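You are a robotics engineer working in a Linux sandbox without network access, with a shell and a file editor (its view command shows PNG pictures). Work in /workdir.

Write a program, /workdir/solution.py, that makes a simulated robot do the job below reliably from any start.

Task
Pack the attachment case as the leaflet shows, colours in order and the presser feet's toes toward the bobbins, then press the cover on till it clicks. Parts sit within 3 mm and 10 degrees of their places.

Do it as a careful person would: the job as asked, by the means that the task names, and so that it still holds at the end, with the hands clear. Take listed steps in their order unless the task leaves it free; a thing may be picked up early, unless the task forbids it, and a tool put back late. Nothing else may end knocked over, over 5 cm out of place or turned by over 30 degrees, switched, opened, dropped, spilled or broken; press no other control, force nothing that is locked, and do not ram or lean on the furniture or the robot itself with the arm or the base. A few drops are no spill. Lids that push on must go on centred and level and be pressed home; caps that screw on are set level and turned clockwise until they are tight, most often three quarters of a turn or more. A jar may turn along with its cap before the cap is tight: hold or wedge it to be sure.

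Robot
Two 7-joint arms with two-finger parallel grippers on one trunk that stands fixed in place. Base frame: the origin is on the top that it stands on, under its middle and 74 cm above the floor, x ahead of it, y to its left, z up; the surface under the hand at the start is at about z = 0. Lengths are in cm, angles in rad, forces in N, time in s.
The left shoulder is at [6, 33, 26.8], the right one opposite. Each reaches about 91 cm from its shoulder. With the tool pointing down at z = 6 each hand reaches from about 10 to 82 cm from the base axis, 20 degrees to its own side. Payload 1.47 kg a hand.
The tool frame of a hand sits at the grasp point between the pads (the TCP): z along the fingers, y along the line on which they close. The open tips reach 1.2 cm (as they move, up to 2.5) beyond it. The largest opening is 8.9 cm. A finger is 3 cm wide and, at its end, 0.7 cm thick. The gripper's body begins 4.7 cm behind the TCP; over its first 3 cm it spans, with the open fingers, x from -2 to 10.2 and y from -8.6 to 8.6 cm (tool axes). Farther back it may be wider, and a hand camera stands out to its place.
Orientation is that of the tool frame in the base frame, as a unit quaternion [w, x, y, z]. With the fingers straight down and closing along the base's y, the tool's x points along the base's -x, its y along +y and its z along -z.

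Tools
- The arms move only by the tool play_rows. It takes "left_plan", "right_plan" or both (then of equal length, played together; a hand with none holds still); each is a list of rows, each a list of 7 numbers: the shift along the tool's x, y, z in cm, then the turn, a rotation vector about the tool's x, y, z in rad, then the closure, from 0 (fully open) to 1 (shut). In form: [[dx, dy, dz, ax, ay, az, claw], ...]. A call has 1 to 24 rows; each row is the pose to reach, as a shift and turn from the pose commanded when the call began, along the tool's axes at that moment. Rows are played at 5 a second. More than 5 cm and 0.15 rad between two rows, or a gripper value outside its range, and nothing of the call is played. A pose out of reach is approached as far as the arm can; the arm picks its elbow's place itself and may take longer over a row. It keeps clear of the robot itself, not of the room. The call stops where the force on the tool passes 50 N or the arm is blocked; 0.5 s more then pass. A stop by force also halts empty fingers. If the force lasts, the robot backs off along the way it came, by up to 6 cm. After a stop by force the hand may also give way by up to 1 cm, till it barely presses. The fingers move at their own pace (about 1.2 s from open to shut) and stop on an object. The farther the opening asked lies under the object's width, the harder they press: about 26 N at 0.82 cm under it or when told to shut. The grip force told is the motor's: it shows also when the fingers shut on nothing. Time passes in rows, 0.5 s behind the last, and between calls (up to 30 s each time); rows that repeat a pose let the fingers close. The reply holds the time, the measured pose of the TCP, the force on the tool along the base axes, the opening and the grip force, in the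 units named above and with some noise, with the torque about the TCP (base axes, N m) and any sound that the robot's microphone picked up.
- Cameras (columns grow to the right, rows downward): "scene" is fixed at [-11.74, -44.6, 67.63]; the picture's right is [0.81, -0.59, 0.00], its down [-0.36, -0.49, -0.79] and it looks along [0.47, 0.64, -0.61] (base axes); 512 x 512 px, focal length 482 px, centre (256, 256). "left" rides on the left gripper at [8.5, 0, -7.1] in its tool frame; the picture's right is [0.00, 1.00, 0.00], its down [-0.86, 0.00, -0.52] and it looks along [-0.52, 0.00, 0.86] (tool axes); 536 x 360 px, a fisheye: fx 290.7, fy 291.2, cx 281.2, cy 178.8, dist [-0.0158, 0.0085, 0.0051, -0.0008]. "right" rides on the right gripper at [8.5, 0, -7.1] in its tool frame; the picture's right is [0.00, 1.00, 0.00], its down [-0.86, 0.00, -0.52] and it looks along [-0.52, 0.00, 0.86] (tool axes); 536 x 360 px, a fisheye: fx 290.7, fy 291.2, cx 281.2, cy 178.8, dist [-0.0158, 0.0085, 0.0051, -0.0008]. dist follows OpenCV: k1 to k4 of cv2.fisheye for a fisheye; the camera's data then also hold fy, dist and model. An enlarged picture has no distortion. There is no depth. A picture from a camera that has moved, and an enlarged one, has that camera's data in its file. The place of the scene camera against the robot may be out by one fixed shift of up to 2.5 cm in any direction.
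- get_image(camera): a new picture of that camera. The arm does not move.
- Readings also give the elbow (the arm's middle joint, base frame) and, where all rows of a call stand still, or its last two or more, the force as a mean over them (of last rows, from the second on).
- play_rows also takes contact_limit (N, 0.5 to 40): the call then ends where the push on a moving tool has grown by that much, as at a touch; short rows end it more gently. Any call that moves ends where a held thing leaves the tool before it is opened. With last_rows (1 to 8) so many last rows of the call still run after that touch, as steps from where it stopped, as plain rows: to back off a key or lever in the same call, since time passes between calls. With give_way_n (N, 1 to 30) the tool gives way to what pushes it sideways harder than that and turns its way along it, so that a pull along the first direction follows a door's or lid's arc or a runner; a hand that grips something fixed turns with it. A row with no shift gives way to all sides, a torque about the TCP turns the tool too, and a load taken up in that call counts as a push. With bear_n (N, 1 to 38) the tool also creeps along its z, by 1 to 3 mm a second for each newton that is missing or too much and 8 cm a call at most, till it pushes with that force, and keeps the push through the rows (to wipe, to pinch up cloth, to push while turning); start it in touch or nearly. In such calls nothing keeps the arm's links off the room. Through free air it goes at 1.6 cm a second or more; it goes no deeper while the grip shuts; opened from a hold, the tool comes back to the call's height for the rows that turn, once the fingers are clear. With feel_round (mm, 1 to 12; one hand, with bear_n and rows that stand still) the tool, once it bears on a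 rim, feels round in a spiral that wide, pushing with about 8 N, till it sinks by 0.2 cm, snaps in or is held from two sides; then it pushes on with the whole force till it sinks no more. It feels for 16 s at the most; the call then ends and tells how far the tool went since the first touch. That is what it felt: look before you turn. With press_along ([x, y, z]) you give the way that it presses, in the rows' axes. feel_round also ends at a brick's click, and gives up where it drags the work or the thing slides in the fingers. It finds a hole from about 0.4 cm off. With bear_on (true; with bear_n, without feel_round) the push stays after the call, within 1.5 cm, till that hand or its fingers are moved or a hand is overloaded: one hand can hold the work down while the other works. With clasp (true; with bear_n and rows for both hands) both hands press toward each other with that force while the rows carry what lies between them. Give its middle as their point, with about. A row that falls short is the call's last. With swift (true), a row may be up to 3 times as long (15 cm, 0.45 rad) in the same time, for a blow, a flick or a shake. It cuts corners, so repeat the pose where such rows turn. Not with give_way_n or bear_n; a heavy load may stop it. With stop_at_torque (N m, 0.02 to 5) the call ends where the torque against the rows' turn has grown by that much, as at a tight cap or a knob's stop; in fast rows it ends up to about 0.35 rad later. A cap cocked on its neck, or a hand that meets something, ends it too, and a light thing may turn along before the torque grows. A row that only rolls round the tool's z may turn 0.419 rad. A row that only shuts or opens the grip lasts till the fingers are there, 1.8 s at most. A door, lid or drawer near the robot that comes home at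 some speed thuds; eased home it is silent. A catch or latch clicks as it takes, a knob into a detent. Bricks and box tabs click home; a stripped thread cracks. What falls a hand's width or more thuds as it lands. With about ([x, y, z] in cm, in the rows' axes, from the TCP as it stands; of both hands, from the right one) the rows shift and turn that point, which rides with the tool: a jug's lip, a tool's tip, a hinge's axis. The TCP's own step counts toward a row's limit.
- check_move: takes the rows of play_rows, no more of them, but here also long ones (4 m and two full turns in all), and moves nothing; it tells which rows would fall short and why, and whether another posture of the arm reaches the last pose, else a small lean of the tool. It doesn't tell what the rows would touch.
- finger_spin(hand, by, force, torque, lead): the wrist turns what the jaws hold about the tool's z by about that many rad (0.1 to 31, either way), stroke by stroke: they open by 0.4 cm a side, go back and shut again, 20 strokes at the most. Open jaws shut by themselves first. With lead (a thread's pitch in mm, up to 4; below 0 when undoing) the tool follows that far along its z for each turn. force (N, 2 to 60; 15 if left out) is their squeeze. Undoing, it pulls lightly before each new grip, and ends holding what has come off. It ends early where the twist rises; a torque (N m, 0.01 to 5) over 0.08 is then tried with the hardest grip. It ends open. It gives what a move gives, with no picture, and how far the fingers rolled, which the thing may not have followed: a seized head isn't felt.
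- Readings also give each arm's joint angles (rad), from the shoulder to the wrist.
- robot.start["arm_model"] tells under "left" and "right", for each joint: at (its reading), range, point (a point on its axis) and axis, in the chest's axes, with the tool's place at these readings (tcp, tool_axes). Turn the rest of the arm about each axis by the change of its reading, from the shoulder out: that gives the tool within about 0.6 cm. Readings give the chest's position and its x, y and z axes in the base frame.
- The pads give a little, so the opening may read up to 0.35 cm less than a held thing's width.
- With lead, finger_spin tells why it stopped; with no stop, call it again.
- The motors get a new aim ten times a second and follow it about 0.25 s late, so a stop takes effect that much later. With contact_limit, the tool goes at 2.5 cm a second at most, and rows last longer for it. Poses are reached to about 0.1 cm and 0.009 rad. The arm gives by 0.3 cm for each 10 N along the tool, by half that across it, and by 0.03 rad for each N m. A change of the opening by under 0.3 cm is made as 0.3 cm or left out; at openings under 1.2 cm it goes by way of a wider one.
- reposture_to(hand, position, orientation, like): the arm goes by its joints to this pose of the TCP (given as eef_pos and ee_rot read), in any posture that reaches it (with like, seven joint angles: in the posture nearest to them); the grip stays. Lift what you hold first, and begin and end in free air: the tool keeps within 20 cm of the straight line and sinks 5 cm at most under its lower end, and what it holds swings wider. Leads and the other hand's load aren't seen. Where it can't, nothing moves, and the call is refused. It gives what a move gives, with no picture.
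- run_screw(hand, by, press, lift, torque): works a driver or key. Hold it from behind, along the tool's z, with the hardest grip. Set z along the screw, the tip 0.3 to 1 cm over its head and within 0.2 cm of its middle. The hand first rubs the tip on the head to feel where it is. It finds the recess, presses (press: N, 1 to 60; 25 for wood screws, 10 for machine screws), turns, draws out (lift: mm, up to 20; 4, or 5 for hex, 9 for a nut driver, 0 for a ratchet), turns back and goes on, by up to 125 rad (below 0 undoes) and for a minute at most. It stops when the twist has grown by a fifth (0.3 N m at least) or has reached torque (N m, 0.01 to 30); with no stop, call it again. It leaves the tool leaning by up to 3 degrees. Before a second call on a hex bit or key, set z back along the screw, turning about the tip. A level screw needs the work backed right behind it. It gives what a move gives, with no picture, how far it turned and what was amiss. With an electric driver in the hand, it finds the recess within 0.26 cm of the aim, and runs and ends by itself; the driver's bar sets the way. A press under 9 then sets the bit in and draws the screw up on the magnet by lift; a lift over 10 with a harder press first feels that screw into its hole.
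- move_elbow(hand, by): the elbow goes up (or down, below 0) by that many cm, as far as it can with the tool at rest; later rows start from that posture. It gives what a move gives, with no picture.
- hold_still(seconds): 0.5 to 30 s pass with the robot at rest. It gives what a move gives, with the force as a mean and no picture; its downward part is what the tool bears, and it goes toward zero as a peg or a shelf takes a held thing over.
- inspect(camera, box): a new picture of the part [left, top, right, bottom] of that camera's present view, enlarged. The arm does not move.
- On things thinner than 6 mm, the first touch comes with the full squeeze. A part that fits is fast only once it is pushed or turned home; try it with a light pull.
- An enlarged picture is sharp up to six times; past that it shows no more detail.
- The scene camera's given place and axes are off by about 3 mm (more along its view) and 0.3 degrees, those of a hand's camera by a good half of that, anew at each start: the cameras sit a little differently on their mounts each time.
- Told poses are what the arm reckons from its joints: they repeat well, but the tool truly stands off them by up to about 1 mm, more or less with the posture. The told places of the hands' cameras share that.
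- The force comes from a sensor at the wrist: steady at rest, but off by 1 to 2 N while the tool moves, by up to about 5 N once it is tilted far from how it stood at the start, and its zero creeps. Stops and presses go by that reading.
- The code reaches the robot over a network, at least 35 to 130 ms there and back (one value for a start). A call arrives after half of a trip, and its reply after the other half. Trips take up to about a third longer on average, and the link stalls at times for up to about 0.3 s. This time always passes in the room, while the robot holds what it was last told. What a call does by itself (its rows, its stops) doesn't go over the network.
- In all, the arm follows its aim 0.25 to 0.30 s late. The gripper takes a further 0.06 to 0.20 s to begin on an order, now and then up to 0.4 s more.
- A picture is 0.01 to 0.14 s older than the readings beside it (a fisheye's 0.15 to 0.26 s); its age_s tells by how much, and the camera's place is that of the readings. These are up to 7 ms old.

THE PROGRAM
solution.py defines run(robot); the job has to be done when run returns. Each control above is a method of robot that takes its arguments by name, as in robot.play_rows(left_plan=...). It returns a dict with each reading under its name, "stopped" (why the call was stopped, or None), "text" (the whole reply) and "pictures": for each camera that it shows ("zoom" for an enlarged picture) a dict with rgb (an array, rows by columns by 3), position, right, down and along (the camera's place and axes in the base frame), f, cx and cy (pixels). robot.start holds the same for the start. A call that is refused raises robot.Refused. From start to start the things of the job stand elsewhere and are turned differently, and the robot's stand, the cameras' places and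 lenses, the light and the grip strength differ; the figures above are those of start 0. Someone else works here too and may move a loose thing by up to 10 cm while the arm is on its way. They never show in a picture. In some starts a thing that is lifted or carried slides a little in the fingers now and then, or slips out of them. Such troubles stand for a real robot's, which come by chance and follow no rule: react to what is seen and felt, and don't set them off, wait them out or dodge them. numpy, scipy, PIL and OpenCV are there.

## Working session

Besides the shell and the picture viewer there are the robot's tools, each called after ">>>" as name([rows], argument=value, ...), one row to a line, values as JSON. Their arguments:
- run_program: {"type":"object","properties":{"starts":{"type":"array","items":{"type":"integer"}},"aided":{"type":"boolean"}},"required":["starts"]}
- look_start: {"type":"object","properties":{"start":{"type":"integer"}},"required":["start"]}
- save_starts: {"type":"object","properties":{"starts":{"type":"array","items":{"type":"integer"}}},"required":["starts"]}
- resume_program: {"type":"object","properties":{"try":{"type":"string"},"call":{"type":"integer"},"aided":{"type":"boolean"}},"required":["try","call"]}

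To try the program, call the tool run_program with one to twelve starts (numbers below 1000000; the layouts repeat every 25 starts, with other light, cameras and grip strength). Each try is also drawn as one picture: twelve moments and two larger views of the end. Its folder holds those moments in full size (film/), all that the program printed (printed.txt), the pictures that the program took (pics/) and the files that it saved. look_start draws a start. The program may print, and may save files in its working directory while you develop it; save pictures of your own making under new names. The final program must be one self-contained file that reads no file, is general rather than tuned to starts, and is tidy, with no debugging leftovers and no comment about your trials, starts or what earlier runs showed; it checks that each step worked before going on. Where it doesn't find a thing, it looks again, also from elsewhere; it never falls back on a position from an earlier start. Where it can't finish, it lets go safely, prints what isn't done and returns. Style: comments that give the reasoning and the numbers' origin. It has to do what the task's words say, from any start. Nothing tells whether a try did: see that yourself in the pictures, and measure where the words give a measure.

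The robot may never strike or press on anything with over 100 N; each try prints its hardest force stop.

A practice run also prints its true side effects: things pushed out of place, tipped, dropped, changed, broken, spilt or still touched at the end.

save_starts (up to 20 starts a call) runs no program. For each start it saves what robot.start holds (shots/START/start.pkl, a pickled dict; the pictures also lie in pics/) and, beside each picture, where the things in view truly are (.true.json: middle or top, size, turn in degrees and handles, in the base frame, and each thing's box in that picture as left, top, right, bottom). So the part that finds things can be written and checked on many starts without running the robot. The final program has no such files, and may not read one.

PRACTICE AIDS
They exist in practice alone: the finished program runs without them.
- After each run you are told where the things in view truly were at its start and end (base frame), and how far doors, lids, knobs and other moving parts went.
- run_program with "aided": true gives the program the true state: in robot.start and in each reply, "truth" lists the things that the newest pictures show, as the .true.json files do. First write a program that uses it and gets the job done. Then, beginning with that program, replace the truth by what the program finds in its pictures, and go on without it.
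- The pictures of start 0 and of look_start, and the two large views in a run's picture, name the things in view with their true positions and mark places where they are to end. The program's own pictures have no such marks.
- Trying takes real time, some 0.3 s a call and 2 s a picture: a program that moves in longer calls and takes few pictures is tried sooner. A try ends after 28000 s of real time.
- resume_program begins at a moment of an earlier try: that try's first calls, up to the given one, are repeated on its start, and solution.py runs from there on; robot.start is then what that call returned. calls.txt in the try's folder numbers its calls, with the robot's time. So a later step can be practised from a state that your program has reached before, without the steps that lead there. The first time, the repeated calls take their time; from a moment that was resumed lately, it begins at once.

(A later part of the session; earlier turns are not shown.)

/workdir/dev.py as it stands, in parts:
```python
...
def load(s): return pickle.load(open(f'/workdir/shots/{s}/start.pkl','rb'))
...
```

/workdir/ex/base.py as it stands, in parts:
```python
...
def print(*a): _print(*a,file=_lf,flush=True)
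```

```bash
cd /workdir && grep -n -A14 "== oil" runs/033_start403/log.txt | cut -c1-260 | head -70; echo ------; grep -n -A22 "== oil" runs/032_start303/log.txt | cut -c1-260 | head -70
```

```text
263: 512.7 == oil bottle [ 14.74 -20.76   2.14]
264- 523.3 elbow right 0.29 0.00 [-0.429 -0.298 -0.476] [-0.949 -0.26  -0.042] [0.018 0.032 0.01 ]
265- 523.3 parked right [ 27.59 -66.6   36.02] -1.0
266- 523.3 option left oil bottle cost 5.1 w 2.60 1.4 lean 0.00 put 0.00 twists 1.93 1.58 goal [ 35.  -18.5   1.3] None
267- 523.3 option left oil bottle cost 6.7 w 2.60 1.4 lean 0.00 put 0.00 twists 1.93 -1.56 goal [ 35.  -18.5   1.3] None
268- 523.3 option left oil bottle cost 8.3 w 2.60 1.4 lean 0.00 put 0.00 twists 2.46 0.53 goal [ 35.  -18.5   1.3] None
269- 523.3 option left oil bottle cost 8.7 w 2.60 1.4 lean 0.00 put 0.00 twists 0.89 0.53 goal [ 35.  -18.5   1.3] None
270- 523.3 option left oil bottle cost 10.6 w 2.60 1.4 lean 0.00 put 0.00 twists -2.26 0.53 goal [ 35.  -18.5   1.3] None
271- 523.3 option left oil bottle cost 10.9 w 2.60 1.4 lean 0.00 put 0.00 twists -2.26 -2.61 goal [ 35.  -18.5   1.3] None
272- 523.3 option left oil bottle cost 10.9 w 2.60 1.4 lean 0.00 put 0.00 twists 2.46 2.10 goal [ 35.  -18.5   1.3] None
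273- 523.3 option left oil bottle cost 11.8 w 2.60 1.4 lean 0.00 put 0.00 twists 0.89 -2.61 goal [ 35.  -18.5   1.3] None
274- 523.3 rollout failed ('room', array([ 7.1, 17.4,  4.1, 17.6, 56.1]), array([7. , 7. , 4.3, 7. , 7. ]))
275- 523.3 rollout failed ('room', array([ 7.2, 17.4,  4.1, 17.6, 56.1]), array([7. , 7. , 4.3, 7. , 7. ]))
276- 523.3 rollout failed ('room', array([ 7.2, 17.4,  4.1, 17.6, 56.1]), array([7. , 7. , 4.3, 7. , 7. ]))
277- 523.3 rollout failed ('room', array([ 7.3, 17.4,  4.1, 17.6, 56.1]), array([7. , 7. , 4.3, 7. , 7. ]))
--
367: 568.6 == oil bottle [ 14.74 -20.76   2.14]
368- 571.0 elbow right 0.61 0.00 [ 0.913 -1.253  0.148] [ 1.087 -1.239  0.002] [-0.013  0.017 -0.012]
369- 580.6 elbow right 0.63 0.00 [-0.23  -0.339 -0.63 ] [-0.972 -0.264 -0.023] [0.    0.008 0.002]
370- 580.6 parked right [ 27.61 -66.65  36.02] -1.0
371- 580.6 option left oil bottle cost 5.1 w 2.60 1.4 lean 0.00 put 0.00 twists 1.93 1.58 goal [ 34.9 -18.4   1.2] None
372- 580.6 option left oil bottle cost 6.7 w 2.60 1.4 lean 0.00 put 0.00 twists 1.93 -1.56 goal [ 34.9 -18.4   1.2] None
373- 580.6 option left oil bottle cost 8.3 w 2.60 1.4 lean 0.00 put 0.00 twists 2.46 0.53 goal [ 34.9 -18.4   1.2] None
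374- 580.6 option left oil bottle cost 8.7 w 2.60 1.4 lean 0.00 put 0.00 twists 0.89 0.53 goal [ 34.9 -18.4   1.2] None
375- 580.6 option left oil bottle cost 10.6 w 2.60 1.4 lean 0.00 put 0.00 twists -2.26 0.53 goal [ 34.9 -18.4   1.2] None
376- 580.6 option left oil bottle cost 10.9 w 2.60 1.4 lean 0.00 put 0.00 twists -2.26 -2.61 goal [ 34.9 -18.4   1.2] None
377- 580.6 option left oil bottle cost 10.9 w 2.60 1.4 lean 0.00 put 0.00 twists 2.46 2.10 goal [ 34.9 -18.4   1.2] None
378- 580.6 option left oil bottle cost 11.8 w 2.60 1.4 lean 0.00 put 0.00 twists 0.89 -2.61 goal [ 34.9 -18.4   1.2] None
379- 580.6 rollout failed ('room', array([ 7.1, 17.4,  4.1, 17.6, 56.1]), array([7. , 7. , 4.3, 7. , 7. ]))
380- 580.6 rollout failed ('room', array([ 7.2, 17.4,  4.1, 17.6, 56.1]), array([7. , 7. , 4.3, 7. , 7. ]))
381- 580.6 rollout failed ('room', array([ 7.2, 17.4,  4.1, 17.6, 56.1]), array([7. , 7. , 4.3, 7. , 7. ]))
--
456: 621.4 == oil bottle [ 14.74 -20.76   2.14]
457- 623.8 elbow right 0.78 0.00 [ 0.895 -1.255  0.166] [ 1.087 -1.243  0.003] [-0.011 -0.025  0.018]
458- 633.3 elbow right 0.64 0.00 [-0.229 -0.34  -0.632] [-0.958 -0.262 -0.037] [0.004 0.034 0.013]
459- 633.3 parked right [ 27.6  -66.59  36.04] -1.0
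460- 633.3 option left oil bottle cost 5.1 w 2.60 1.4 lean 0.00 put 0.00 twists 1.93 1.58 goal [ 34.9 -18.5   1.2] None
461- 633.3 option left oil bottle cost 6.7 w 2.60 1.4 lean 0.00 put 0.00 twists 1.93 -1.56 goal [ 34.9 -18.5   1.2] None
462- 633.3 option left oil bottle cost 8.3 w 2.60 1.4 lean 0.00 put 0.00 twists 2.46 0.53 goal [ 34.9 -18.5   1.2] None
463- 633.3 option left oil bottle cost 8.7 w 2.60 1.4 lean 0.00 put 0.00 twists 0.89 0.53 goal [ 34.9 -18.5   1.2] None
464- 633.3 option left oil bottle cost 10.6 w 2.60 1.4 lean 0.00 put 0.00 twists -2.26 0.53 goal [ 34.9 -18.5   1.2] None
465- 633.3 option left oil bottle cost 10.8 w 2.60 1.4 lean 0.00 put 0.00 twists -2.26 -2.61 goal [ 34.9 -18.5   1.2] None
466- 633.3 option left oil bottle cost 10.9 w 2.60 1.4 lean 0.00 put 0.00 twists 2.46 2.11 goal [ 34.9 -18.5   1.2] None
467- 633.3 option left oil bottle cost 11.7 w 2.60 1.4 lean 0.00 put 0.00 twists 0.89 -2.61 goal [ 34.9 -18.5   1.2] None
468- 633.3 rollout failed ('room', array([ 7.1, 17.4,  4.1, 17.6, 56.1]), array([7. , 7. , 4.3, 7. , 7. ]))
469- 633.3 rollout failed ('room', array([ 7.2, 17.4,  4.1, 17.6, 56.1]), array([7. , 7. , 4.3, 7. , 7. ]))
470- 633.3 rollout failed ('room', array([ 7.2, 17.4,  4.1, 17.6, 56.1]), array([7. , 7. , 4.3, 7. , 7. ]))
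--
544: 671.2 == oil bottle [ 14.74 -20.76   2.14]
545- 673.6 elbow right 0.75 0.00 [ 0.901 -1.248  0.164] [ 1.084 -1.236  0.009] [ 0.011 -0.02  -0.016]
546- 683.3 elbow right 0.66 0.00 [-0.209 -0.337 -0.651] [-0.962 -0.258 -0.03 ] [ 0.019 -0.026 -0.001]
547- 683.3 parked right [ 27.65 -66.73  35.99] -1.0
548- 683.3 option left oil bottle cost 5.1 w 2.60 1.4 lean 0.00 put 0.00 twists 1.93 1.58 goal [ 34.9 -18.4   1.2] None
549- 683.3 option left oil bottle cost 6.7 w 2.60 1.4 lean 0.00 put 0.00 twists 1.93 -1.56 goal [ 34.9 -18.4   1.2] None
550- 683.3 option left oil bottle cost 8.3 w 2.60 1.4 lean 0.00 put 0.00 twists 2.46 0.53 goal [ 34.9 -18.4   1.2] None
551- 683.3 option left oil bottle cost 8.7 w 2.60 1.4 lean 0.00 put 0.00 twists 0.89 0.53 goal [ 34.9 -18.4   1.2] None
552- 683.3 option left oil bottle cost 10.6 w 2.60 1.4 lean 0.00 put 0.00 twists -2.26 0.53 goal [ 34.9 -18.4   1.2] None
553- 683.3 option left oil bottle cost 10.8 w 2.60 1.4 lean 0.00 put 0.00 twists -2.26 -2.61 goal [ 34.9 -18.4   1.2] None
554- 683.3 option left oil bottle cost 10.9 w 2.60 1.4 lean 0.00 put 0.00 twists 2.46 2.10 goal [ 34.9 -18.4   1.2] None
555- 683.3 option left oil bottle cost 11.7 w 2.60 1.4 lean 0.00 put 0.00 twists 0.89 -2.61 goal [ 34.9 -18.4   1.2] None
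556- 683.3 rollout failed ('room', array([ 7.1, 17.4,  4.1, 17.6, 56.1]), array([7. , 7. , 4.3, 7. , 7. ]))
557- 683.3 rollout failed ('room', array([ 7.2, 17.4,  4.1, 17.6, 56.1]), array([7. , 7. , 4.3, 7. , 7. ]))
558- 683.3 rollout failed ('room', array([ 7.2, 17.4,  4.1, 17.6, 56.1]), array([7. , 7. , 4.3, 7. , 7. ]))
--
631: 718.1 == oil bottle [ 14.74 -20.76   2.14]
632- 720.3 elbow right 0.63 0.00 [ 0.911 -1.255  0.15 ] [ 1.084 -1.243  0.003] [ 0.001 -0.035  0.014]
633- 729.8 elbow right 0.64 0.00 [-0.23  -0.34  -0.632] [-0.941 -0.264 -0.054] [-0.018 -0.023 -0.017]
634- 729.8 parked right [ 27.59 -66.68  35.98] -1.0
635- 729.8 rollout failed ('room', array([20. , 17.9,  3.4, 17.7, 54.9]), array([7. , 7. , 3.6, 7. , 7. ]))
636- 729.8 rollout failed ('room', array([20. , 17.9,  3.4, 17.7, 54.9]), array([7. , 7. , 3.6, 7. , 7. ]))
------
309: 556.7 == oil bottle [ 14.74 -21.09   2.14]
310- 567.8 elbow right 0.31 0.00 [-0.403 -0.295 -0.499] [-0.939 -0.258 -0.052] [-0.012  0.005 -0.   ]
311- 567.8 parked right [ 27.61 -66.67  35.98] -1.0
312- 567.8 no route left [45.3 40.8 36. ] [ 14.8 -21.1   7.7] [-0.23  -0.257  0.03   1.927  0.005  1.471 -0.003]
313- 567.8 rollout failed ('room', array([ 6.6, 25.3, 15.1, 27.7, 70.4]), array([7., 7., 7., 7., 7.]))
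314- 575.4 elbow left 1.26 0.00 [ 0.065 -0.508  0.581] [ 0.71  -0.421  0.024] [ 0.028  0.018 -0.011]
315- 578.5 no route left [12.4 -6.6 16. ] [ 14.8 -21.1   7.7] [ 0.888 -0.159  0.511  2.398  0.108  0.887  1.85 ]
316- 578.5 option left oil bottle cost 6.9 w 2.60 1.4 lean 0.00 put 0.00 twists 1.93 1.58 goal [ 35.  -18.5   1.2] None
317- 578.5 no route left [12.4 -6.6 16. ] [ 14.8 -21.1   7.7] [ 0.888 -0.159  0.511  2.398  0.108  0.887  1.85 ]
318- 578.5 option left oil bottle cost 8.5 w 2.60 1.4 lean 0.00 put 0.00 twists 1.93 -1.56 goal [ 35.  -18.5   1.2] None
319- 578.5 no route left [12.4 -6.6 16. ] [ 14.8 -21.1   7.7] [ 0.888 -0.159  0.511  2.398  0.108  0.887  1.85 ]
320- 582.1 no route left [12.4 -6.5 16. ] [ 14.8 -21.1   7.7] [ 0.833 -0.166  0.565  2.4    0.117  0.887  2.367]
321- 582.1 option left oil bottle cost 10.2 w 2.60 1.4 lean 0.00 put 0.00 twists 2.46 0.53 goal [ 35.  -18.5   1.2] None
322- 582.1 no route left [12.4 -6.5 16. ] [ 14.8 -21.1   7.7] [ 0.833 -0.166  0.565  2.4    0.117  0.887  2.367]
323- 582.1 option left oil bottle cost 12.8 w 2.60 1.4 lean 0.00 put 0.00 twists 2.46 2.10 goal [ 35.  -18.5   1.2] None
324- 582.1 rollout failed ('room', array([16.9, 20.8,  3.6, 34.7, 55.9]), array([7., 7., 7., 7., 7.]))
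325- 582.1 rollout failed ('room', array([16.9, 20.8,  3.6, 34.9, 55.9]), array([7., 7., 7., 7., 7.]))
326- 582.1 rollout failed ('room', array([16.9, 20.8,  3.6, 34.7, 55.9]), array([7., 7., 7., 7., 7.]))
327- 582.1 rollout failed ('room', array([16.9, 20.8,  3.6, 34.6, 55.9]), array([7., 7., 7., 7., 7.]))
328- 582.1 rollout failed ('room', array([16.9, 20.8,  3.4, 34.7, 55.9]), array([7., 7., 7., 7., 7.]))
329- 582.1 rollout failed ('room', array([16.9, 20.8,  3.6, 32.1, 55.9]), array([7., 7., 7., 7., 7.]))
330- 582.1 rollout failed ('room', array([16.9, 20.8,  3.6, 32. , 55.9]), array([7., 7., 7., 7., 7.]))
331- 582.1 rollout failed ('room', array([16.9, 20.8,  3.4, 34.8, 55.9]), array([7., 7., 7., 7., 7.]))
--
393: 620.3 == oil bottle [36.56 27.57  2.15]
394- 624.4 elbow left 0.59 0.00 [ 0.264 -0.452 -0.456] [-0.166 -0.4   -0.003] [0.018 0.009 0.013]
395- 624.4 option left oil bottle cost 0.2 w 2.60 1.4 lean 0.00 put 0.00 twists 2.00 1.58 goal [ 35.  -18.5   1.2] 6
396- 628.9 elbow left 0.27 0.00 [-0.281 -0.281  0.499] [ 0.119 -0.251  0.065] [-0.018  0.003  0.   ]
397- 628.9 pick fit 99 0.86 [-0.005  0.042 -0.013] 0.0
398- 634.5 gripped 2.61 [-0.045  0.073  0.009] [0.5 1.1 0.2]
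399- 634.5 carry 23 top 5.8
400- 640.9 case fit 100 0.78 [ 31.049 -11.493   0.068] [0.003 0.001 0.003]
401- 640.9 held fit 101 0.83 [-0.02   0.003  0.   ] [ 0.003  0.002 -0.   ]
402- 645.6 probe oil bottle short -0.01 side [-0.012 -0.014] [0.3 1.  0.4]
403- 648.9 in seat oil bottle 102 1.01 0.03
404- 648.9 == seam guide [ 25.7  -50.99   0.79]
405- 648.9 rollout failed ('ik', 5, 16, array([-0.54, -0.53,  0.08,  3.09,  0.07,  0.58, -0.36]))
406- 648.9 rollout failed ('ik', 5, 16, array([-0.61, -0.53,  0.19,  3.08,  0.17,  0.59,  0.12]))
407- 648.9 rollout failed ('ik', 5, 16, array([-0.56, -0.53,  0.12,  3.09,  0.11,  0.58, -0.19]))
408- 648.9 rollout failed ('ik', 5, 17, array([-0.54, -0.53,  0.08,  3.09,  0.07,  0.58, -0.36]))
409- 653.0 elbow left 0.35 0.00 [0.749 0.553 0.37 ] [1.035 0.524 0.024] [-0.003 -0.02  -0.003]
410- 662.8 elbow left 0.55 0.00 [ 0.525 -0.332 -0.595] [-0.192 -0.264 -0.005] [ 0.002 -0.007  0.   ]
411- 662.8 parked left [45.19 40.94 36.  ] 0.2
412- 662.8 rollout failed ('ik', 5, 16, array([-0.54, -0.53,  0.08,  3.09,  0.07,  0.58, -0.36]))
413- 662.8 rollout failed ('ik', 5, 16, array([-0.61, -0.53,  0.19,  3.08,  0.17,  0.59,  0.12]))
414- 662.8 rollout failed ('ik', 5, 16, array([-0.56, -0.53,  0.12,  3.09,  0.11,  0.58, -0.19]))
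415- 662.8 rollout failed ('ik', 5, 17, array([-0.54, -0.53,  0.08,  3.09,  0.07,  0.58, -0.36]))
```

```bash
cd /workdir && sed -n 263,366p runs/033_start403/log.txt | grep -v "rollout failed" | cut -c1-260; echo ------; sed -n 309,393p runs/032_start303/log.txt | grep -v "rollout failed" | cut -c1-260
```

```text
 512.7 == oil bottle [ 14.74 -20.76   2.14]
 523.3 elbow right 0.29 0.00 [-0.429 -0.298 -0.476] [-0.949 -0.26  -0.042] [0.018 0.032 0.01 ]
 523.3 parked right [ 27.59 -66.6   36.02] -1.0
 523.3 option left oil bottle cost 5.1 w 2.60 1.4 lean 0.00 put 0.00 twists 1.93 1.58 goal [ 35.  -18.5   1.3] None
 523.3 option left oil bottle cost 6.7 w 2.60 1.4 lean 0.00 put 0.00 twists 1.93 -1.56 goal [ 35.  -18.5   1.3] None
 523.3 option left oil bottle cost 8.3 w 2.60 1.4 lean 0.00 put 0.00 twists 2.46 0.53 goal [ 35.  -18.5   1.3] None
 523.3 option left oil bottle cost 8.7 w 2.60 1.4 lean 0.00 put 0.00 twists 0.89 0.53 goal [ 35.  -18.5   1.3] None
 523.3 option left oil bottle cost 10.6 w 2.60 1.4 lean 0.00 put 0.00 twists -2.26 0.53 goal [ 35.  -18.5   1.3] None
 523.3 option left oil bottle cost 10.9 w 2.60 1.4 lean 0.00 put 0.00 twists -2.26 -2.61 goal [ 35.  -18.5   1.3] None
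 523.3 option left oil bottle cost 10.9 w 2.60 1.4 lean 0.00 put 0.00 twists 2.46 2.10 goal [ 35.  -18.5   1.3] None
 523.3 option left oil bottle cost 11.8 w 2.60 1.4 lean 0.00 put 0.00 twists 0.89 -2.61 goal [ 35.  -18.5   1.3] None
 523.3 no route left [ 15.2 -20.5   4. ] [36.9 29.5  3.9] [ 1.401  0.504 -0.     1.939  0.     0.699  1.924]
 523.3 option left oil bottle cost 1.4 w 2.60 1.4 lean 0.00 put -0.00 twists 1.92 1.99 goal [37.  29.  -0.1] None
 523.3 no route left [ 15.2 -20.5   4. ] [37.3 29.4  3.9] [ 1.401  0.504 -0.     1.939  0.     0.699  1.924]
 523.3 option left oil bottle cost 1.8 w 2.60 1.4 lean 0.00 put -0.00 twists 1.92 0.99 goal [37.  29.  -0.1] None
 523.3 option left oil bottle cost 1.9 w 2.60 1.4 lean 0.45 put 0.45 twists -0.69 -1.02 goal [37.  29.  -0.1] 31
 539.7 MISHAP oil bottle the arm fell short of its goal
 539.7 REFUSED reposture [ 16.63 -17.51  11.89]
 540.7 elbow left 0.26 0.26 [0.569 0.208 0.747] [0.569 0.206 0.747] [0.021 0.021 0.014]
 540.7 REFUSED reposture [ 16.639 -17.501  11.896]
 541.7 elbow left 0.26 0.26 [0.569 0.206 0.747] [0.569 0.206 0.747] [0.015 0.008 0.01 ]
 541.7 no route left [ 16.7 -17.5  11.9] [ 17.5 -16.5  19.2] [ 0.569  0.206  0.747  2.316  0.396  0.384 -1.101]
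 541.7 REFUSED reposture [ 16.645 -17.498  11.9  ]
 543.2 elbow left 0.26 0.26 [0.569 0.206 0.747] [0.569 0.206 0.747] [0.01  0.005 0.007]
 543.2 REFUSED reposture [ 16.65  -17.495  11.903]
 544.2 elbow left 0.26 0.26 [0.569 0.206 0.747] [0.569 0.206 0.747] [0.007 0.004 0.005]
 544.2 no route left [ 16.7 -17.5  11.9] [ 15.4 -15.7  19.2] [ 0.569  0.206  0.747  2.316  0.396  0.384 -1.101]
 544.2 REFUSED reposture [ 16.653 -17.494  11.905]
 545.9 elbow left 0.26 0.26 [0.569 0.206 0.747] [0.569 0.206 0.747] [0.005 0.003 0.003]
 545.9 no route left [ 16.7 -17.5  11.9] [ 12.5 -16.2  19.2] [ 0.569  0.206  0.747  2.316  0.396  0.384 -1.101]
 545.9 REFUSED reposture [ 16.655 -17.493  11.907]
 547.4 elbow left 0.26 0.26 [0.569 0.206 0.747] [0.569 0.206 0.747] [0.004 0.002 0.002]
 547.4 REFUSED reposture [ 16.656 -17.492  11.908]
 548.4 elbow left 0.26 0.26 [0.569 0.206 0.747] [0.569 0.206 0.747] [0.002 0.001 0.002]
 548.4 check left hand would fall short: row 1, 2, 3, 4 (row 1: the arm would meet the other arm; short by 2.0 cm and 0.087 rad; no clear posture reaches the last pose from here; it does with the tool turned by [-0.244, 0.035, 0.087] rad about the base axes)
 548.4 REFUSED reposture [ 16.658 -17.491  11.908]
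 549.5 elbow left 0.26 0.26 [0.569 0.206 0.747] [0.569 0.206 0.747] [0.002 0.001 0.001]
 549.5 REFUSED reposture [ 16.658 -17.491  11.909]
 550.5 elbow left 0.26 0.26 [0.569 0.206 0.747] [0.569 0.206 0.747] [0.001 0.001 0.001]
 550.5 check left hand would fall short: row 1, 2, 3, 4, 5 (row 1: the arm would meet the other arm; short by 1.5 cm and 0.122 rad; no clear posture reaches the last pose from here; it does with the tool turned by [-0.157, -0.192, 0.087] rad about the base axe
 550.5 REFUSED reposture [ 16.659 -17.491  11.909]
 551.6 elbow left 0.26 0.26 [0.569 0.206 0.747] [0.569 0.206 0.747] [0.001 0.    0.001]
 551.6 REFUSED reposture [ 16.659 -17.49   11.909]
 552.7 elbow left 0.26 0.26 [0.569 0.206 0.747] [0.569 0.206 0.747] [0.001 0.    0.   ]
 560.1 parked left [45.15 41.12 35.87] 0.2
 566.1 elbow right 1.52 0.00 [-0.058 -1.065  0.267] [ 0.307 -1.026 -0.003] [-0.003 -0.011  0.001]
 568.6 case fit 92 0.76 [ 30.896 -11.426   0.007] [ 0.     0.    -0.003]
 568.6 clutter 11 (array([  28. , -108.5,    0. ]), array([ 68., -74.,  27.]))
------
 556.7 == oil bottle [ 14.74 -21.09   2.14]
 567.8 elbow right 0.31 0.00 [-0.403 -0.295 -0.499] [-0.939 -0.258 -0.052] [-0.012  0.005 -0.   ]
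 567.8 parked right [ 27.61 -66.67  35.98] -1.0
 567.8 no route left [45.3 40.8 36. ] [ 14.8 -21.1   7.7] [-0.23  -0.257  0.03   1.927  0.005  1.471 -0.003]
 575.4 elbow left 1.26 0.00 [ 0.065 -0.508  0.581] [ 0.71  -0.421  0.024] [ 0.028  0.018 -0.011]
 578.5 no route left [12.4 -6.6 16. ] [ 14.8 -21.1   7.7] [ 0.888 -0.159  0.511  2.398  0.108  0.887  1.85 ]
 578.5 option left oil bottle cost 6.9 w 2.60 1.4 lean 0.00 put 0.00 twists 1.93 1.58 goal [ 35.  -18.5   1.2] None
 578.5 no route left [12.4 -6.6 16. ] [ 14.8 -21.1   7.7] [ 0.888 -0.159  0.511  2.398  0.108  0.887  1.85 ]
 578.5 option left oil bottle cost 8.5 w 2.60 1.4 lean 0.00 put 0.00 twists 1.93 -1.56 goal [ 35.  -18.5   1.2] None
 578.5 no route left [12.4 -6.6 16. ] [ 14.8 -21.1   7.7] [ 0.888 -0.159  0.511  2.398  0.108  0.887  1.85 ]
 582.1 no route left [12.4 -6.5 16. ] [ 14.8 -21.1   7.7] [ 0.833 -0.166  0.565  2.4    0.117  0.887  2.367]
 582.1 option left oil bottle cost 10.2 w 2.60 1.4 lean 0.00 put 0.00 twists 2.46 0.53 goal [ 35.  -18.5   1.2] None
 582.1 no route left [12.4 -6.5 16. ] [ 14.8 -21.1   7.7] [ 0.833 -0.166  0.565  2.4    0.117  0.887  2.367]
 582.1 option left oil bottle cost 12.8 w 2.60 1.4 lean 0.00 put 0.00 twists 2.46 2.10 goal [ 35.  -18.5   1.2] None
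 582.1 no route left [12.4 -6.5 16. ] [ 15.6 -20.6   7.3] [ 0.833 -0.166  0.565  2.4    0.117  0.887  2.367]
 591.6 no route left [13.1 -6.4 16. ] [ 15.6 -20.6   7.3] [ 0.866 -0.161  0.517  2.402  0.103  0.885  1.838]
 591.6 option left oil bottle cost 1.0 w 2.60 1.4 lean 0.00 put 0.00 twists 1.92 1.97 goal [36.5 27.5 -0.1] None
 591.6 no route left [13.1 -6.4 16. ] [ 15.6 -20.6   7.3] [ 0.866 -0.161  0.517  2.402  0.103  0.885  1.838]
 591.6 option left oil bottle cost 1.4 w 2.60 1.4 lean 0.00 put 0.00 twists 1.92 0.97 goal [36.5 27.5 -0.1] None
 591.6 no route left [13.1 -6.4 16. ] [ 15.2 -20.2   7.3] [ 0.866 -0.161  0.517  2.402  0.103  0.885  1.838]
 594.4 no route left [12.9 -6.4 16. ] [ 15.2 -20.2   7.3] [ 0.813 -0.169  0.574  2.402  0.119  0.885  2.353]
 594.4 option left oil bottle cost 1.8 w 2.60 1.4 lean 0.00 put 0.00 twists 2.45 1.97 goal [36.5 27.5 -0.1] None
 594.4 option left oil bottle cost 2.2 w 2.60 1.4 lean 0.50 put -0.50 twists 1.93 1.99 goal [36.5 27.5 -0.1] 9
 600.0 elbow left 0.49 0.01 [0.777 0.454 0.482] [1.162 0.412 0.065] [ 0.    -0.038  0.017]
 600.0 pick fit 98 0.83 [-0.185  0.114 -0.001] -0.0
 606.2 gripped 2.61 [-0.037  0.022 -0.   ] [-0.1  1.5  0.3]
 606.2 carry 26 top 6.1
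 616.9 set down [0.061 0.072 0.09 ] lean 0.00 fall 0.09
 620.3 == oil bottle [36.56 27.57  2.15]
```

```bash
cd /workdir && head -12 runs/032_start314/log.txt | cut -c1-200; grep -n "survey" runs/032_start314/log.txt; head -12 runs/033_start414/calls.txt | cut -c1-200; head -12 runs/032_start314/calls.txt | cut -c1-200;  python - <<'E'
from lib import *
for n in range(25):
    s=load(n)
    print(n,np.round(s['left_joint angles'],2),np.round(s['left_eef_pos'],0),'|',np.round(s['right_joint angles'],2),np.round(s['right_eef_pos'],0))
E
```

```text
   3.7 elbow left 0.33 0.00 [ 0.625 -0.483 -0.284] [ 0.267 -0.459 -0.017] [-0.011 -0.012  0.001]
   7.1 walls left [-inf -74.] [63.5 87.5]
  12.8 elbow left 1.51 0.00 [-0.339 -0.695  0.407] [ 0.251 -0.618  0.007] [-0.009 -0.011  0.022]
  13.7 spot case 0.7048396 [26.5 23.5]
  13.7 case fit 4 0.88 [26.004 23.555 -0.023] [-0.001  0.002  0.002]
  13.7 speck [35.5 -0.5  0.8] zip foot 0.04 gliding foot 0.03 bobbin case 0.01 purple needle pack 0.58 seam guide 0.04
  13.7 speck [52.5  0.   0.8] red bobbin 0.22 yellow bobbin 0.22 zip foot 0.10 gliding foot 0.03 hemming foot 0.41 bobbin case 0.00 orange needle pack 0.81 oil bottle 0.18 seam guide 0.04
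  13.7 speck [ 49.  -12.    0.8] orange needle pack 0.28 yellow bobbin 0.29 zip foot 0.22 gliding foot 0.12 hemming foot 0.69 bobbin case 0.04 oil bottle 0.21 seam guide 0.10
  13.7 speck [ 37.  -18.5   0.8] orange needle pack 0.16 hemming foot 0.21 yellow bobbin 0.88 oil bottle 0.16
  13.7 speck [ 30.5 -12.    0.8] blue bobbin 0.90 zip foot 0.16 gliding foot 0.16 bobbin case 0.01 seam guide 0.08
  13.7 speck [26.5 -3.   0.8] orange needle pack 0.18 red bobbin 0.96 zip foot 0.17 gliding foot 0.18 bobbin case 0.02 seam guide 0.07
  13.7 speck [ 24.5 -13.    0.8] zip foot 0.31 gliding foot 0.31 bobbin case 0.30 seam guide 0.78
25:  43.1 survey 4 [-inf -88.] [64. 88.] 
1 1.5 s play_rows
2 3.0 s play_rows
3 3.4 s check_move
4 6.8 s play_rows
5 6.9 s get_image
6 7.2 s check_move
7 10.7 s play_rows
8 10.8 s get_image
9 11.5 s inspect
10 11.9 s inspect
11 12.2 s inspect
12 14.0 s inspect
1 1.3 s play_rows
2 2.5 s play_rows
3 3.7 s reposture_to
4 3.8 s check_move
5 7.1 s play_rows
6 7.2 s get_image
7 7.4 s check_move
8 10.5 s play_rows
9 11.7 s reposture_to
10 12.8 s reposture_to
11 13.7 s play_rows
12 13.8 s get_image
0 [ 0.65 -0.42 -0.3   2.26 -0.13  1.29 -2.73] [40. 23. 29.] | [ 1.38 -0.59 -0.87  2.28 -0.46  1.3  -2.41] [ 41. -21.  26.]
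1 [ 1.27 -0.66 -0.79  2.31 -0.46  1.35 -2.44] [40. 24. 27.] | [ 0.52  0.01  0.07  1.95  0.    1.18 -2.56] [46. -7. 26.]
2 [ 0.69 -0.28 -0.25  2.09 -0.07  1.32 -2.68] [43. 17. 31.] | [ 0.95 -0.18 -0.44  2.04 -0.08  1.27 -2.6 ] [ 44. -13.  29.]
3 [ 0.7   0.31  0.1   1.59 -0.03  1.24 -2.33] [46. -7. 25.] | [-1.23 -0.25 -0.02  2.23 -0.    1.16  1.9 ] [ 19. -71.  25.]
4 [ 1.07 -0.44 -0.4   2.09 -0.17  1.47 -2.42] [37. 14. 35.] | [ 1.31 -0.71 -0.77  2.22 -0.47  1.48 -2.42] [ 39. -24.  31.]
5 [ 0.69 -0.22 -0.24  2.16 -0.06  1.2  -2.67] [43. 16. 27.] | [ 1.09 -0.44 -0.43  2.17 -0.18  1.38 -2.4 ] [ 37. -14.  32.]
6 [ 0.53  0.18  0.2   1.65 -0.04  1.31 -2.4 ] [46. -2. 29.] | [-1.25 -0.39  0.74  2.27  0.28  1.18  2.48] [ 42. -49.  25.]
7 [ 1.4  -0.88 -0.75  2.17 -0.56  1.67 -2.34] [38. 27. 34.] | [ 0.99 -0.33 -0.31  2.01 -0.1   1.44 -2.44] [ 38. -11.  35.]
8 [ 0.5   0.01  0.09  1.96 -0.    1.17 -2.56] [46.  7. 25.] | [ 1.34 -0.7  -0.82  2.28 -0.49  1.41 -2.4 ] [ 40. -24.  28.]
9 [ 0.33  0.38  0.37  1.49 -0.14  1.29 -2.42] [53. -1. 25.] | [-1.19 -0.4   0.65  2.22  0.25  1.26  2.48] [ 41. -49.  27.]
10 [ 1.09 -0.69 -0.81  2.24 -0.48  1.44 -2.66] [41. 32. 29.] | [ 0.79 -0.25 -0.12  2.   -0.03  1.39 -2.46] [38. -8. 33.]
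11 [ 1.29 -0.6  -0.79  2.26 -0.42  1.35 -2.45] [41. 22. 28.] | [ 0.82 -0.35 -0.19  2.1  -0.07  1.38 -2.48] [ 37. -12.  33.]
12 [ 0.49  0.16  0.23  1.67 -0.04  1.31 -2.42] [46. -1. 29.] | [-1.1  -0.44  0.61  2.1   0.25  1.41  2.57] [ 42. -45.  32.]
13 [ 1.37 -0.43 -1.1   2.17 -0.41  1.21 -2.68] [48. 28. 24.] | [ 0.92 -0.31 -0.25  2.12 -0.08  1.32 -2.45] [ 38. -10.  31.]
14 [ 1.01 -0.61 -0.39  2.19 -0.22  1.52 -2.44] [34. 19. 35.] | [ 0.87 -0.28 -0.2   2.02 -0.06  1.4  -2.46] [38. -9. 34.]
15 [ 1.42 -0.43 -1.04  2.19 -0.4   1.2  -2.57] [46. 23. 24.] | [ 1.09 -0.55 -0.44  2.15 -0.22  1.5  -2.41] [ 35. -17.  35.]
16 [ 1.06 -0.36 -0.38  2.05 -0.13  1.43 -2.42] [37. 11. 34.] | [ 1.36 -0.61 -0.86  2.29 -0.47  1.31 -2.41] [ 41. -22.  26.]
17 [ 1.34 -0.46 -0.98  2.13 -0.39  1.3  -2.62] [46. 26. 27.] | [ 1.07 -0.42 -0.4   2.12 -0.16  1.42 -2.41] [ 37. -13.  33.]
18 [ 0.65 -0.41 -0.29  2.23 -0.12  1.31 -2.72] [41. 22. 29.] | [ 1.05 -0.48 -0.4   2.16 -0.18  1.44 -2.42] [ 36. -15.  33.]
19 [ 1.37 -0.96 -0.76  2.28 -0.6   1.64 -2.33] [37. 28. 31.] | [ 0.63 -0.13  0.08  2.01  0.01  1.27 -2.43] [39. -4. 29.]
20 [ 1.08 -0.55 -0.43  2.16 -0.22  1.49 -2.41] [35. 17. 34.] | [ 1.07 -0.37 -0.39  2.05 -0.14  1.44 -2.41] [ 37. -12.  34.]
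21 [ 0.8   0.13  0.1   1.61 -0.01  1.39 -2.24] [38. -7. 32.] | [-1.07 -0.48  0.44  2.1   0.19  1.48  2.44] [ 37. -50.  35.]
22 [ 1.34 -0.47 -0.9   2.2  -0.38  1.26 -2.53] [44. 22. 26.] | [ 0.79 -0.25 -0.12  1.99 -0.03  1.4  -2.46] [38. -9. 34.]
23 [ 0.71  0.32  0.11  1.55 -0.04  1.27 -2.32] [46. -8. 26.] | [-0.96 -0.38  0.3   2.16  0.11  1.34  2.44] [ 37. -54.  31.]
24 [ 0.62  0.22  0.12  1.69 -0.03  1.24 -2.39] [46. -3. 26.] | [-0.83 -0.59  0.46  2.29  0.26  1.4   2.66] [ 38. -40.  31.]
```

```bash
cd /workdir && cat src/z_debug.py; for r in runs/03[123]_*; do echo -n "$r "; head -2 $r/trace.txt | tr '\n' '|' | cut -c1-230; echo; done; cat t_survey.py; cat sim.py
```

```text
import pickle as _pk
_LF = open("log.txt", "w"); _PF = open("z.pkl", "wb"); _ST = {"tag": "", "n": 0, "arms": []}
np.set_printoptions(suppress=True, linewidth=200, precision=3)
def log(*a):
    print("%6.1f" % max([x.time for x in _ST["arms"]] + [0]), *a, file=_LF, flush=True)
def tag(t): _ST["tag"] = t
def keep(arm, view):
    p = {k: v for k, v in view.data.items() if k != "rgb"}
    p.update(png=cv2.imencode(".png", view.data["rgb"])[1], tag=_ST["tag"], T=arm.T, mount=arm.mount, gap=arm.gap, arm=arm.name, q=arm.joints, n=_ST["n"], time=arm.time)
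    view.n = _ST["n"]; _ST["n"] += 1
    _pk.dump(p, _PF); _PF.flush()
_TF = open("trace.txt", "w")
def trace(arm): print(arm.time, arm.name, *arm.joints, file=_TF, flush=True)
runs/031_start113 
runs/031_start200 
runs/031_start201 
runs/031_start202 
runs/031_start204 
runs/031_start205 
runs/031_start207 
runs/031_start208 
runs/031_start210 
runs/031_start211 
runs/031_start217 
runs/031_start218 
runs/032_start303 
runs/032_start306 
runs/032_start309 
runs/032_start312 
runs/032_start314 
runs/032_start315 
runs/032_start319 
runs/032_start320 
runs/032_start321 
runs/032_start322 
runs/032_start323 
runs/032_start324 
runs/033_start321 0.0 left 0.538 0.332 0.291 1.658 -0.101 1.168 -2.288|0.0 right -1.18 -0.407 0.593 2.068 0.225 1.422 2.48|

runs/033_start403 0.0 left 0.438 0.274 0.278 1.632 -0.077 1.246 -2.412|0.0 right -1.211 -0.264 -0.035 2.121 -0.007 1.285 1.899|

runs/033_start414 0.0 left 1.417 1.098 -1.969 2.032 0.972 1.677 2.396|0.0 right 0.726 -0.127 -0.227 2.115 -0.031 1.15 -2.628|

runs/033_start421 0.0 left 0.539 0.19 0.199 1.599 -0.038 1.354 -2.402|0.0 right -1.025 -0.499 0.398 2.222 0.19 1.389 2.436|

runs/033_start423 0.0 left 0.834 0.351 -0.019 1.499 0.007 1.292 -2.327|0.0 right -1.148 -0.403 0.646 2.211 0.25 1.267 2.522|

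runs/033_start428 0.0 left 0.834 0.332 -0.033 1.515 0.01 1.295 -2.342|0.0 right -0.915 -0.682 0.459 2.236 0.284 1.536 2.585|

runs/033_start446 0.0 left 0.686 0.271 0.087 1.655 -0.024 1.216 -2.363|0.0 right -1.216 -0.415 0.653 2.255 0.262 1.234 2.447|

runs/033_start448 0.0 left 0.745 0.328 0.075 1.454 -0.024 1.363 -2.318|0.0 right -1.033 -0.415 0.38 2.086 0.15 1.447 2.44|

from sim import *
import sim as S
for n in map(int,sys.argv[1:]):
  for order in range(3):
    LOG.clear(); s=Sim(n,np.random.default_rng(0),0); patch(s); job=Job(s); sc=job.scout; r=sc.room
    mins=[99]
    def body(a): mins.append((s.high-a.links(a.joints)[:,:2]).min())
    s.body=body
    for a in job.arms: a.read(s.reply()); a.go(shifted(a.T,(HIGH-a.T[2,3])*EZ),4.5)
    for a in job.arms:
        ok1=r.steer(a,hand_pose((*a.T[:2,3],HIGH),a.side*PI/2),TALL+3); r.low,r.high=s.low,s.high
        ok2=r.steer(a,hand_pose((*a.T[:2,3],HIGH),PI,0.2),TALL+3)
    m0=min(mins); L=sc.overview(); got=[]
    if order: L=[L[i] for i in np.random.default_rng(order).permutation(len(L))]
    while (a:=sc.go_to_first(L)) is not None: got.append((a.name[0],*a.T[:2,3].round().astype(int).tolist(),round(heading(a.T),1)))
    print(n,'first %.1f all %.1f'%(m0,min(mins)),len(got),[g for g in got if g[0]=='l'] if not order else '',flush=True)
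"""Kinematic stand-in for the robot, with true poses for perception: checks the planner on all layouts."""
from lib import *
import lib, sys, time, traceback
LOG=[]
def _log(*a): LOG.append(' '.join(str(x) for x in a))
lib.log=_log; lib.keep=lambda *a:None
class Ref(Exception): pass
class Dummy: n=0; screens=[]
class Sim:
    Refused=Ref
    def __init__(s,n,rng,slip,at=None,moves=0):
        s.start=load(n if at is None else 21 if at[1]<0 else 9 if at[0]<30 else 0); s.rng=rng; s.slip=slip; s.t=0; s.hits=[]; s.drops=0
        tr=truth(n); s.parts=job_parts(); s.cover=job_cover(); s.case=job_case(s.parts)
        P=lambda t: upright(*t['centre'][:2],0,np.radians(t['yaw']))
        by=lambda k:[t for t in tr if t['name'].endswith(k)]
        s.case.T=P(by('attachment case')[0]) if by('attachment case') else upright(26,{6:8.5,12:13.5}[n%25],0,-PI/2)
        c=s.case.T[:3,3]
        s.cover.T=P(by('cover')[0]) if by('cover') else upright(c[0]-8,c[1]+31,0,-1.5)
        pools={k:[t for t in by(k) if norm(np.array(t['centre'])-c)<70] for k in('plastic bobbin','bobbin case','pack','zip foot','gliding foot','hemming foot','oil bottle','seam guide')}
        for p in s.parts:
            k='plastic bobbin' if p.on_peg else 'pack' if p.lettered else p.name
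            p.T=P(pools[k].pop(0)) if pools[k] else None
        for p in s.parts:
            while p.T is None:
                T=upright(c[0]+rng.uniform(-5,10),c[1]+rng.uniform(-45,-20),0,rng.uniform(-3,3))
                if all(q.T is None or norm((q.T-T)[:3,3])>6 for q in s.parts): p.T=T
        lf=by('case leaflet'); s.leaf=P(lf[0])@pose((0,-9.75,0)) if lf else upright(c[0]+16,c[1],0,-PI/2)
        s.things=[s.case,s.cover,*s.parts]; s.stand=stand_shape(); s.leafb=leaflet_body(); s.moves=moves
        if at is not None:
            d=np.r_[np.array(at)-c[:2],0]; c=c+d; s.leaf=shifted(s.leaf,d)
            for t in s.things: t.T=shifted(t.T,d)
        s.low,s.high=np.array([-np.inf,c[1]-98]),c[:2]+(37.5,64.5)
        s.arms={k:Arm(s,k) for k in('left','right')}; s.held=None
        for a in s.arms.values(): a.limits=np.array(s.start['arm_model'][a.name]['range']).T+np.array([[-1],[1]])*OFF_STOPS*0.9; a.T=a.chain(a.joints)[0]
        s.stand=stand_shape(); s.leafb=leaflet_body(); s.maxj3=0
    def free(s,p,gap):
        pts=apply(p.T,p.body.skin(0.5))
        return pts[:,0].min()>-5 and all(b.distance(apply(inverse(T),pts)).min()>gap for b,T in [(q.body,q.T) for q in s.things if q is not p]+[(s.leafb,s.leaf),(s.stand,np.eye(4))])
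    def push(s,p):
        T=p.T
        for k in range(100):
            a=s.rng.uniform(-PI,PI); p.T=shifted(turned(T,T[:3,3],s.rng.uniform(-0.4,0.4)*EZ),s.rng.uniform(6,10)*np.array([np.cos(a),np.sin(a),0]))
            if s.free(p,0.5): _log('SIMMOVE',p.name,p.place); return
        p.T=T
    def reply(s,stopped=None,heard=None):
        r=dict(stopped=stopped,heard=heard,time=s.t,text='every row is in reach')
        for k,a in s.arms.items():
            q=Rotation.from_matrix(a.T[:3,:3]).as_quat()
            r.update({k+'_eef_pos':a.T[:3,3],k+'_ee_rot':q[[3,0,1,2]],k+'_joint angles':a.joints,k+'_finger_gap':a.gap,k+'_contact_force':np.zeros(3)})
        return r
    def floor(s,p):
        l=apply(inverse(s.case.T),p.place)
        if not within(l[0],l[1],21,14.6): return 0
        return p.seat[2,3] if norm(l[:2]-p.seat[:2,3])<0.2 and lean_of(p.T)<0.1 else FOAM_TOP
    def settle(s,p,tumble=False):
        m=p.place
        for k in range(200):
            if tumble and p is not s.cover:
                st=stances(p,False); S=upright(0,0,0,s.rng.uniform(-PI,PI))@st[s.rng.integers(min(len(st),6))]; at=m+s.rng.normal(0,2.5,3)
            else:
                at=m; d=-p.T[2,:3]; lim=0.7 if not p.on_peg else 1.1
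                if p.on_peg and d[2]>0: p.T=turned(p.T,m,PI*p.T[:3,0]); d=-p.T[2,:3]
                e=ConvexHull(p.body.hull).equations[:,:3]; best=-EZ if lean_of(p.T)<lim else e[(e@d).argmax()]
                w=p.T[:3,:3]@best; S=turned(p.T,m,unit(np.cross(w,-EZ)+1e-9)*np.arccos(np.clip(-w[2],-1,1)))
                if tumble: at=m+s.rng.normal(0,0.3*k,3)
            p.T=shifted(S,at-apply(S,p.middle)); p.T=shifted(p.T,(s.floor(p)-p.body.lowest(p.T))*EZ)
            pts=apply(p.T,p.body.skin(0.3))
            if not tumble or (p.place[0]>5 and all(b.distance(apply(inverse(T),pts)).min()>-0.02 for b,T in [(q.body,q.T) for q in s.things if q is not p]+[(s.leafb,s.leaf),(s.stand,np.eye(4))])): break
        if tumble: _log('SIMDROP',p.name,p.place,'lean %.2f'%lean_of(p.T),'floor',s.floor(p))
    def play_rows(s,contact_limit=None,**pl):
        (k,rows),=pl.items(); a=s.arms[k[:-5]]; T0=a.T; assert len(rows)<=24; last=np.eye(4)
        for r in rows:
            st=pose(r[:3],r[3:6]); assert norm((st-last)[:3,3])<=5 and norm(turn_of(inverse(last)@st))<=0.15; last=st
            T=T0@st; q=a.solve(a.joints,T,12); s.t+=0.2
            if q is None: s.hits.append('IK '+a.name); _log('IKFAIL',a.joints,(T-a.T)[:3,3]); return s.reply()
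            a.joints=q; a.T=T; s.body(a); want=OPEN*(1-r[6]); s.maxj3=max(s.maxj3,abs(q[2]))
            if s.held and s.held[0] is a:
                _,p,rel=s.held; p.T=T@rel
                if want>a.gap: s.held=None; s.settle(p)
                elif contact_limit and min(p.body.lowest(p.T)-s.floor(p),gripper_shape(a.gap).lowest(T))<=0.02: return s.reply('as was asked','snap' if contact_limit>10 else None)
                elif not contact_limit and p.body.lowest(p.T)>1.9 and s.rng.random()<s.slip/25 and s.drops<4:
                    s.held=None; s.drops+=1; s.settle(p,True); a.gap=want; return s.reply('the held thing left the tool')
            if not(s.held and s.held[0] is a):
                for p in s.things[1:]:
                    if want<a.gap and norm(p.place-T[:3,3])<5:
                        l=apply(inverse(T@pose((0,0,tip_reach(want+0.8))))@p.T,p.body.skin(0.15)); l=l[(abs(l[:,0])<1.5)&(l[:,2]<0)&(abs(l[:,1])<a.gap/2)]
                        if len(l) and np.ptp(l[:,1])>want: s.held=(a,p,inverse(T)@p.T); want=np.ptp(l[:,1])-0.1; break
                a.gap=want
            pts=apply(T,hand_points(round(a.gap,1),1.0)); mine=s.held[1] if s.held else None
            if pts[:,2].min()<-0.25: s.hits.append('table')
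            for name,b,B in [(q.name,q.body,q.T) for q in s.things if q is not mine]+[('leaflet',s.leafb,s.leaf),('stand',s.stand,np.eye(4))]:
                l=apply(inverse(B),pts); lo,hi=b.bounds; l=l[((l>lo)&(l<hi)).all(1)]
                if len(l) and b.distance(l).min()<-0.1: s.hits.append(name); _log('HIT',name)
        return s.reply()
    def check_move(s,**pl): return s.reply()
    def reposture_to(s,hand,position,orientation,like):
        a=s.arms[hand]; q=a.solve(np.array(like),a.T,20,np.arange(7)!=2); s.t+=1.2
        if q is None: raise Ref('no')
        a.joints=q; s.body(a); return s.reply()
    def body(s,a):
        B=a.links(a.joints)
        if min((s.high+1-B[:,:2]).min(),s.leafb.distance(apply(inverse(s.leaf),B)).min())<5.5: s.hits.append('ARM '+a.name)
    def move_elbow(s,hand,by):
        a=s.arms[hand]; q=a.posture(a.T)
        if q is not None: a.joints=q
        return s.reply()
def patch(sim):
    true=lambda sc,t: sim.things[sc.room.things.index(t)]
    Arm.zoom=lambda *a: Dummy()
    Scout.screened=lambda s,v,*a:v
    def begin(job):
        sc=job.scout
        for a in job.arms: a.read(sim.reply()); a.go(shifted(a.T,(HIGH-a.T[2,3])*EZ),4.5)
        for t in sc.room.things: t.T,t.merit=true(sc,t).T,1.0
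        r=sc.room; r.low,r.high,r.leaflet=sim.low,sim.high,[(leaflet_body(),sim.leaf)]; r.bare[:]=True; sc.untouched=False
    Job.begin=begin
    def take_in(sc,arm,zoomed):
        V=View(sim.start['pictures'][arm.name],arm.T@MOUNT,[(gripper_shape(arm.gap),arm.T),(sim.leafb,sim.leaf)])
        for t in sc.missing():
            if V.sees(true(sc,t).place[None])[0]: t.T,t.merit=true(sc,t).T,(0.5 if t in sc.parts else 1)
    Scout.take_in=take_in; Room.mark_clutter=lambda s:None
    def seated(sc,part,T): return norm(apply(T, part.shape.hull) - apply(sc.seat_for(part, T), part.shape.hull)).max() < 0.2
    Scout.seated=seated
    def by_seat(sc,p,v):
        T=true(sc,p).T; return float(sc.off_seat(p,T)<0.8),T
    Scout.by_seat=by_seat
    def study_cover(sc):
        n=len(list(islice(sc.visit(sc.around(sc.cover.last_seen*(1,1,0)+7*EZ,30)),2)))
        if n<2: sim.hits.append('cviews%d'%n)
        if norm((sim.cover.place-sc.cover.last_seen)[:2])>6: return False
        sc.cover.T,sc.cover.merit=sim.cover.T,1.0; return True
    Scout.study_cover=study_cover
    def study(sc,p):
        n=len(list(islice(sc.visit(sc.around(p.place,21)),2))); _log('study views',n)
        if n<2: sim.hits.append('views%d'%n)
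        sc.note(p,true(sc,p).T)
    Scout.study=study
    def see_again(sc,arm,p):
        t=true(sc,p)
        if p.steps<=(2 if p is sc.cover else 1) and t.standing and t.T[2,3]<0.1 and sim.rng.random()<sim.moves: sim.push(t)
        return (p.aligned(t.T,p.T) if p.standing else t.T) if norm(t.place-p.place)<1.5 else None
    Scout.see_again=see_again
    Scout.fit_case=lambda *a,**k:True
    def cal(sc,arm):
        n=0;way=-np.sign(arm.twist(arm.T))
        for tw,ti,d in ((-2.2,0.5,26),(-1.1,0.1,22),(0,0.5,20),(1.1,0.1,28),(2.2,0.4,23)):
            n+=any(sc.room.posture(arm,T) is not None and sc.room.travel(arm,T) for T in (arm.aimed(sc.case.place,way*tw,t,d) for t in (ti,-0.15,0.9)))
        arm.calibrated=True; arm.mount=MOUNT.copy()
        if n<4: sim.hits.append('cal%d'%n)
    Scout.calibrate=cal
    Job.look_at_seat=lambda job,plan: inverse(plan.grip.tool)
def trial(n,seed,slip,at=None,moves=0):
    LOG.clear(); sim=Sim(n,np.random.default_rng(seed),slip,at,moves); patch(sim); t=time.process_time()
    lib.print=_log
    job=Job(sim); lib._ST['arms']=[]
    try: job.begin(); job.work(); job.finish()
    except BaseException: _log(traceback.format_exc()); print(traceback.format_exc()[-600:])
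    bad=[t.name for t,u in zip(job.room.things[1:],sim.things[1:]) if not(t.packed and job.scout.seated(t,u.T))]
    open('v/sim_%d_%d%s.txt'%(n,seed,'' if at is None else '_%d_%d'%tuple(at)),'w').write('\n'.join(LOG))
    opts=[l for l in LOG if l.startswith('option')]
    print(n,seed,at or '','BAD '+str(bad) if bad else 'ok','t %d cpu %d'%(sim.t,time.process_time()-t),'steps',sum(t.steps for t in job.room.things),'max',max(t.steps for t in job.room.things),'drops',sim.drops,'puts',sum(l.startswith('set down') for l in LOG),'failopt',sum(l.endswith('None') for l in opts),'parks',sum(l.startswith('parked') for l in LOG),'j3 %.1f'%sim.maxj3,'top',max(float(l.split()[-1]) for l in LOG if l.startswith('carry')),'mis',sum(l.startswith('MISHAP') for l in LOG),set(sim.hits) or '',flush=True)
if __name__=='__main__':
    slip=float(sys.argv[1]); seed=int(sys.argv[2])
    for n in sys.argv[3:]: trial(int(n),seed,slip,moves=float(os.environ.get('MOVES',0)))head: cannot open 'runs/031_start113/trace.txt' for reading: No such file or directory
head: cannot open 'runs/031_start200/trace.txt' for reading: No such file or directory
head: cannot open 'runs/031_start201/trace.txt' for reading: No such file or directory
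head: cannot open 'runs/031_start202/trace.txt' for reading: No such file or directory
head: cannot open 'runs/031_start204/trace.txt' for reading: No such file or directory
head: cannot open 'runs/031_start205/trace.txt' for reading: No such file or directory
head: cannot open 'runs/031_start207/trace.txt' for reading: No such file or directory
head: cannot open 'runs/031_start208/trace.txt' for reading: No such file or directory
head: cannot open 'runs/031_start210/trace.txt' for reading: No such file or directory
head: cannot open 'runs/031_start211/trace.txt' for reading: No such file or directory
head: cannot open 'runs/031_start217/trace.txt' for reading: No such file or directory
head: cannot open 'runs/031_start218/trace.txt' for reading: No such file or directory
head: cannot open 'runs/032_start303/trace.txt' for reading: No such file or directory
head: cannot open 'runs/032_start306/trace.txt' for reading: No such file or directory
head: cannot open 'runs/032_start309/trace.txt' for reading: No such file or directory
head: cannot open 'runs/032_start312/trace.txt' for reading: No such file or directory
head: cannot open 'runs/032_start314/trace.txt' for reading: No such file or directory
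head: cannot open 'runs/032_start315/trace.txt' for reading: No such file or directory
head: cannot open 'runs/032_start319/trace.txt' for reading: No such file or directory
head: cannot open 'runs/032_start320/trace.txt' for reading: No such file or directory
head: cannot open 'runs/032_start321/trace.txt' for reading: No such file or directory
head: cannot open 'runs/032_start322/trace.txt' for reading: No such file or directory
head: cannot open 'runs/032_start323/trace.txt' for reading: No such file or directory
head: cannot open 'runs/032_start324/trace.txt' for reading: No such file or directory
```

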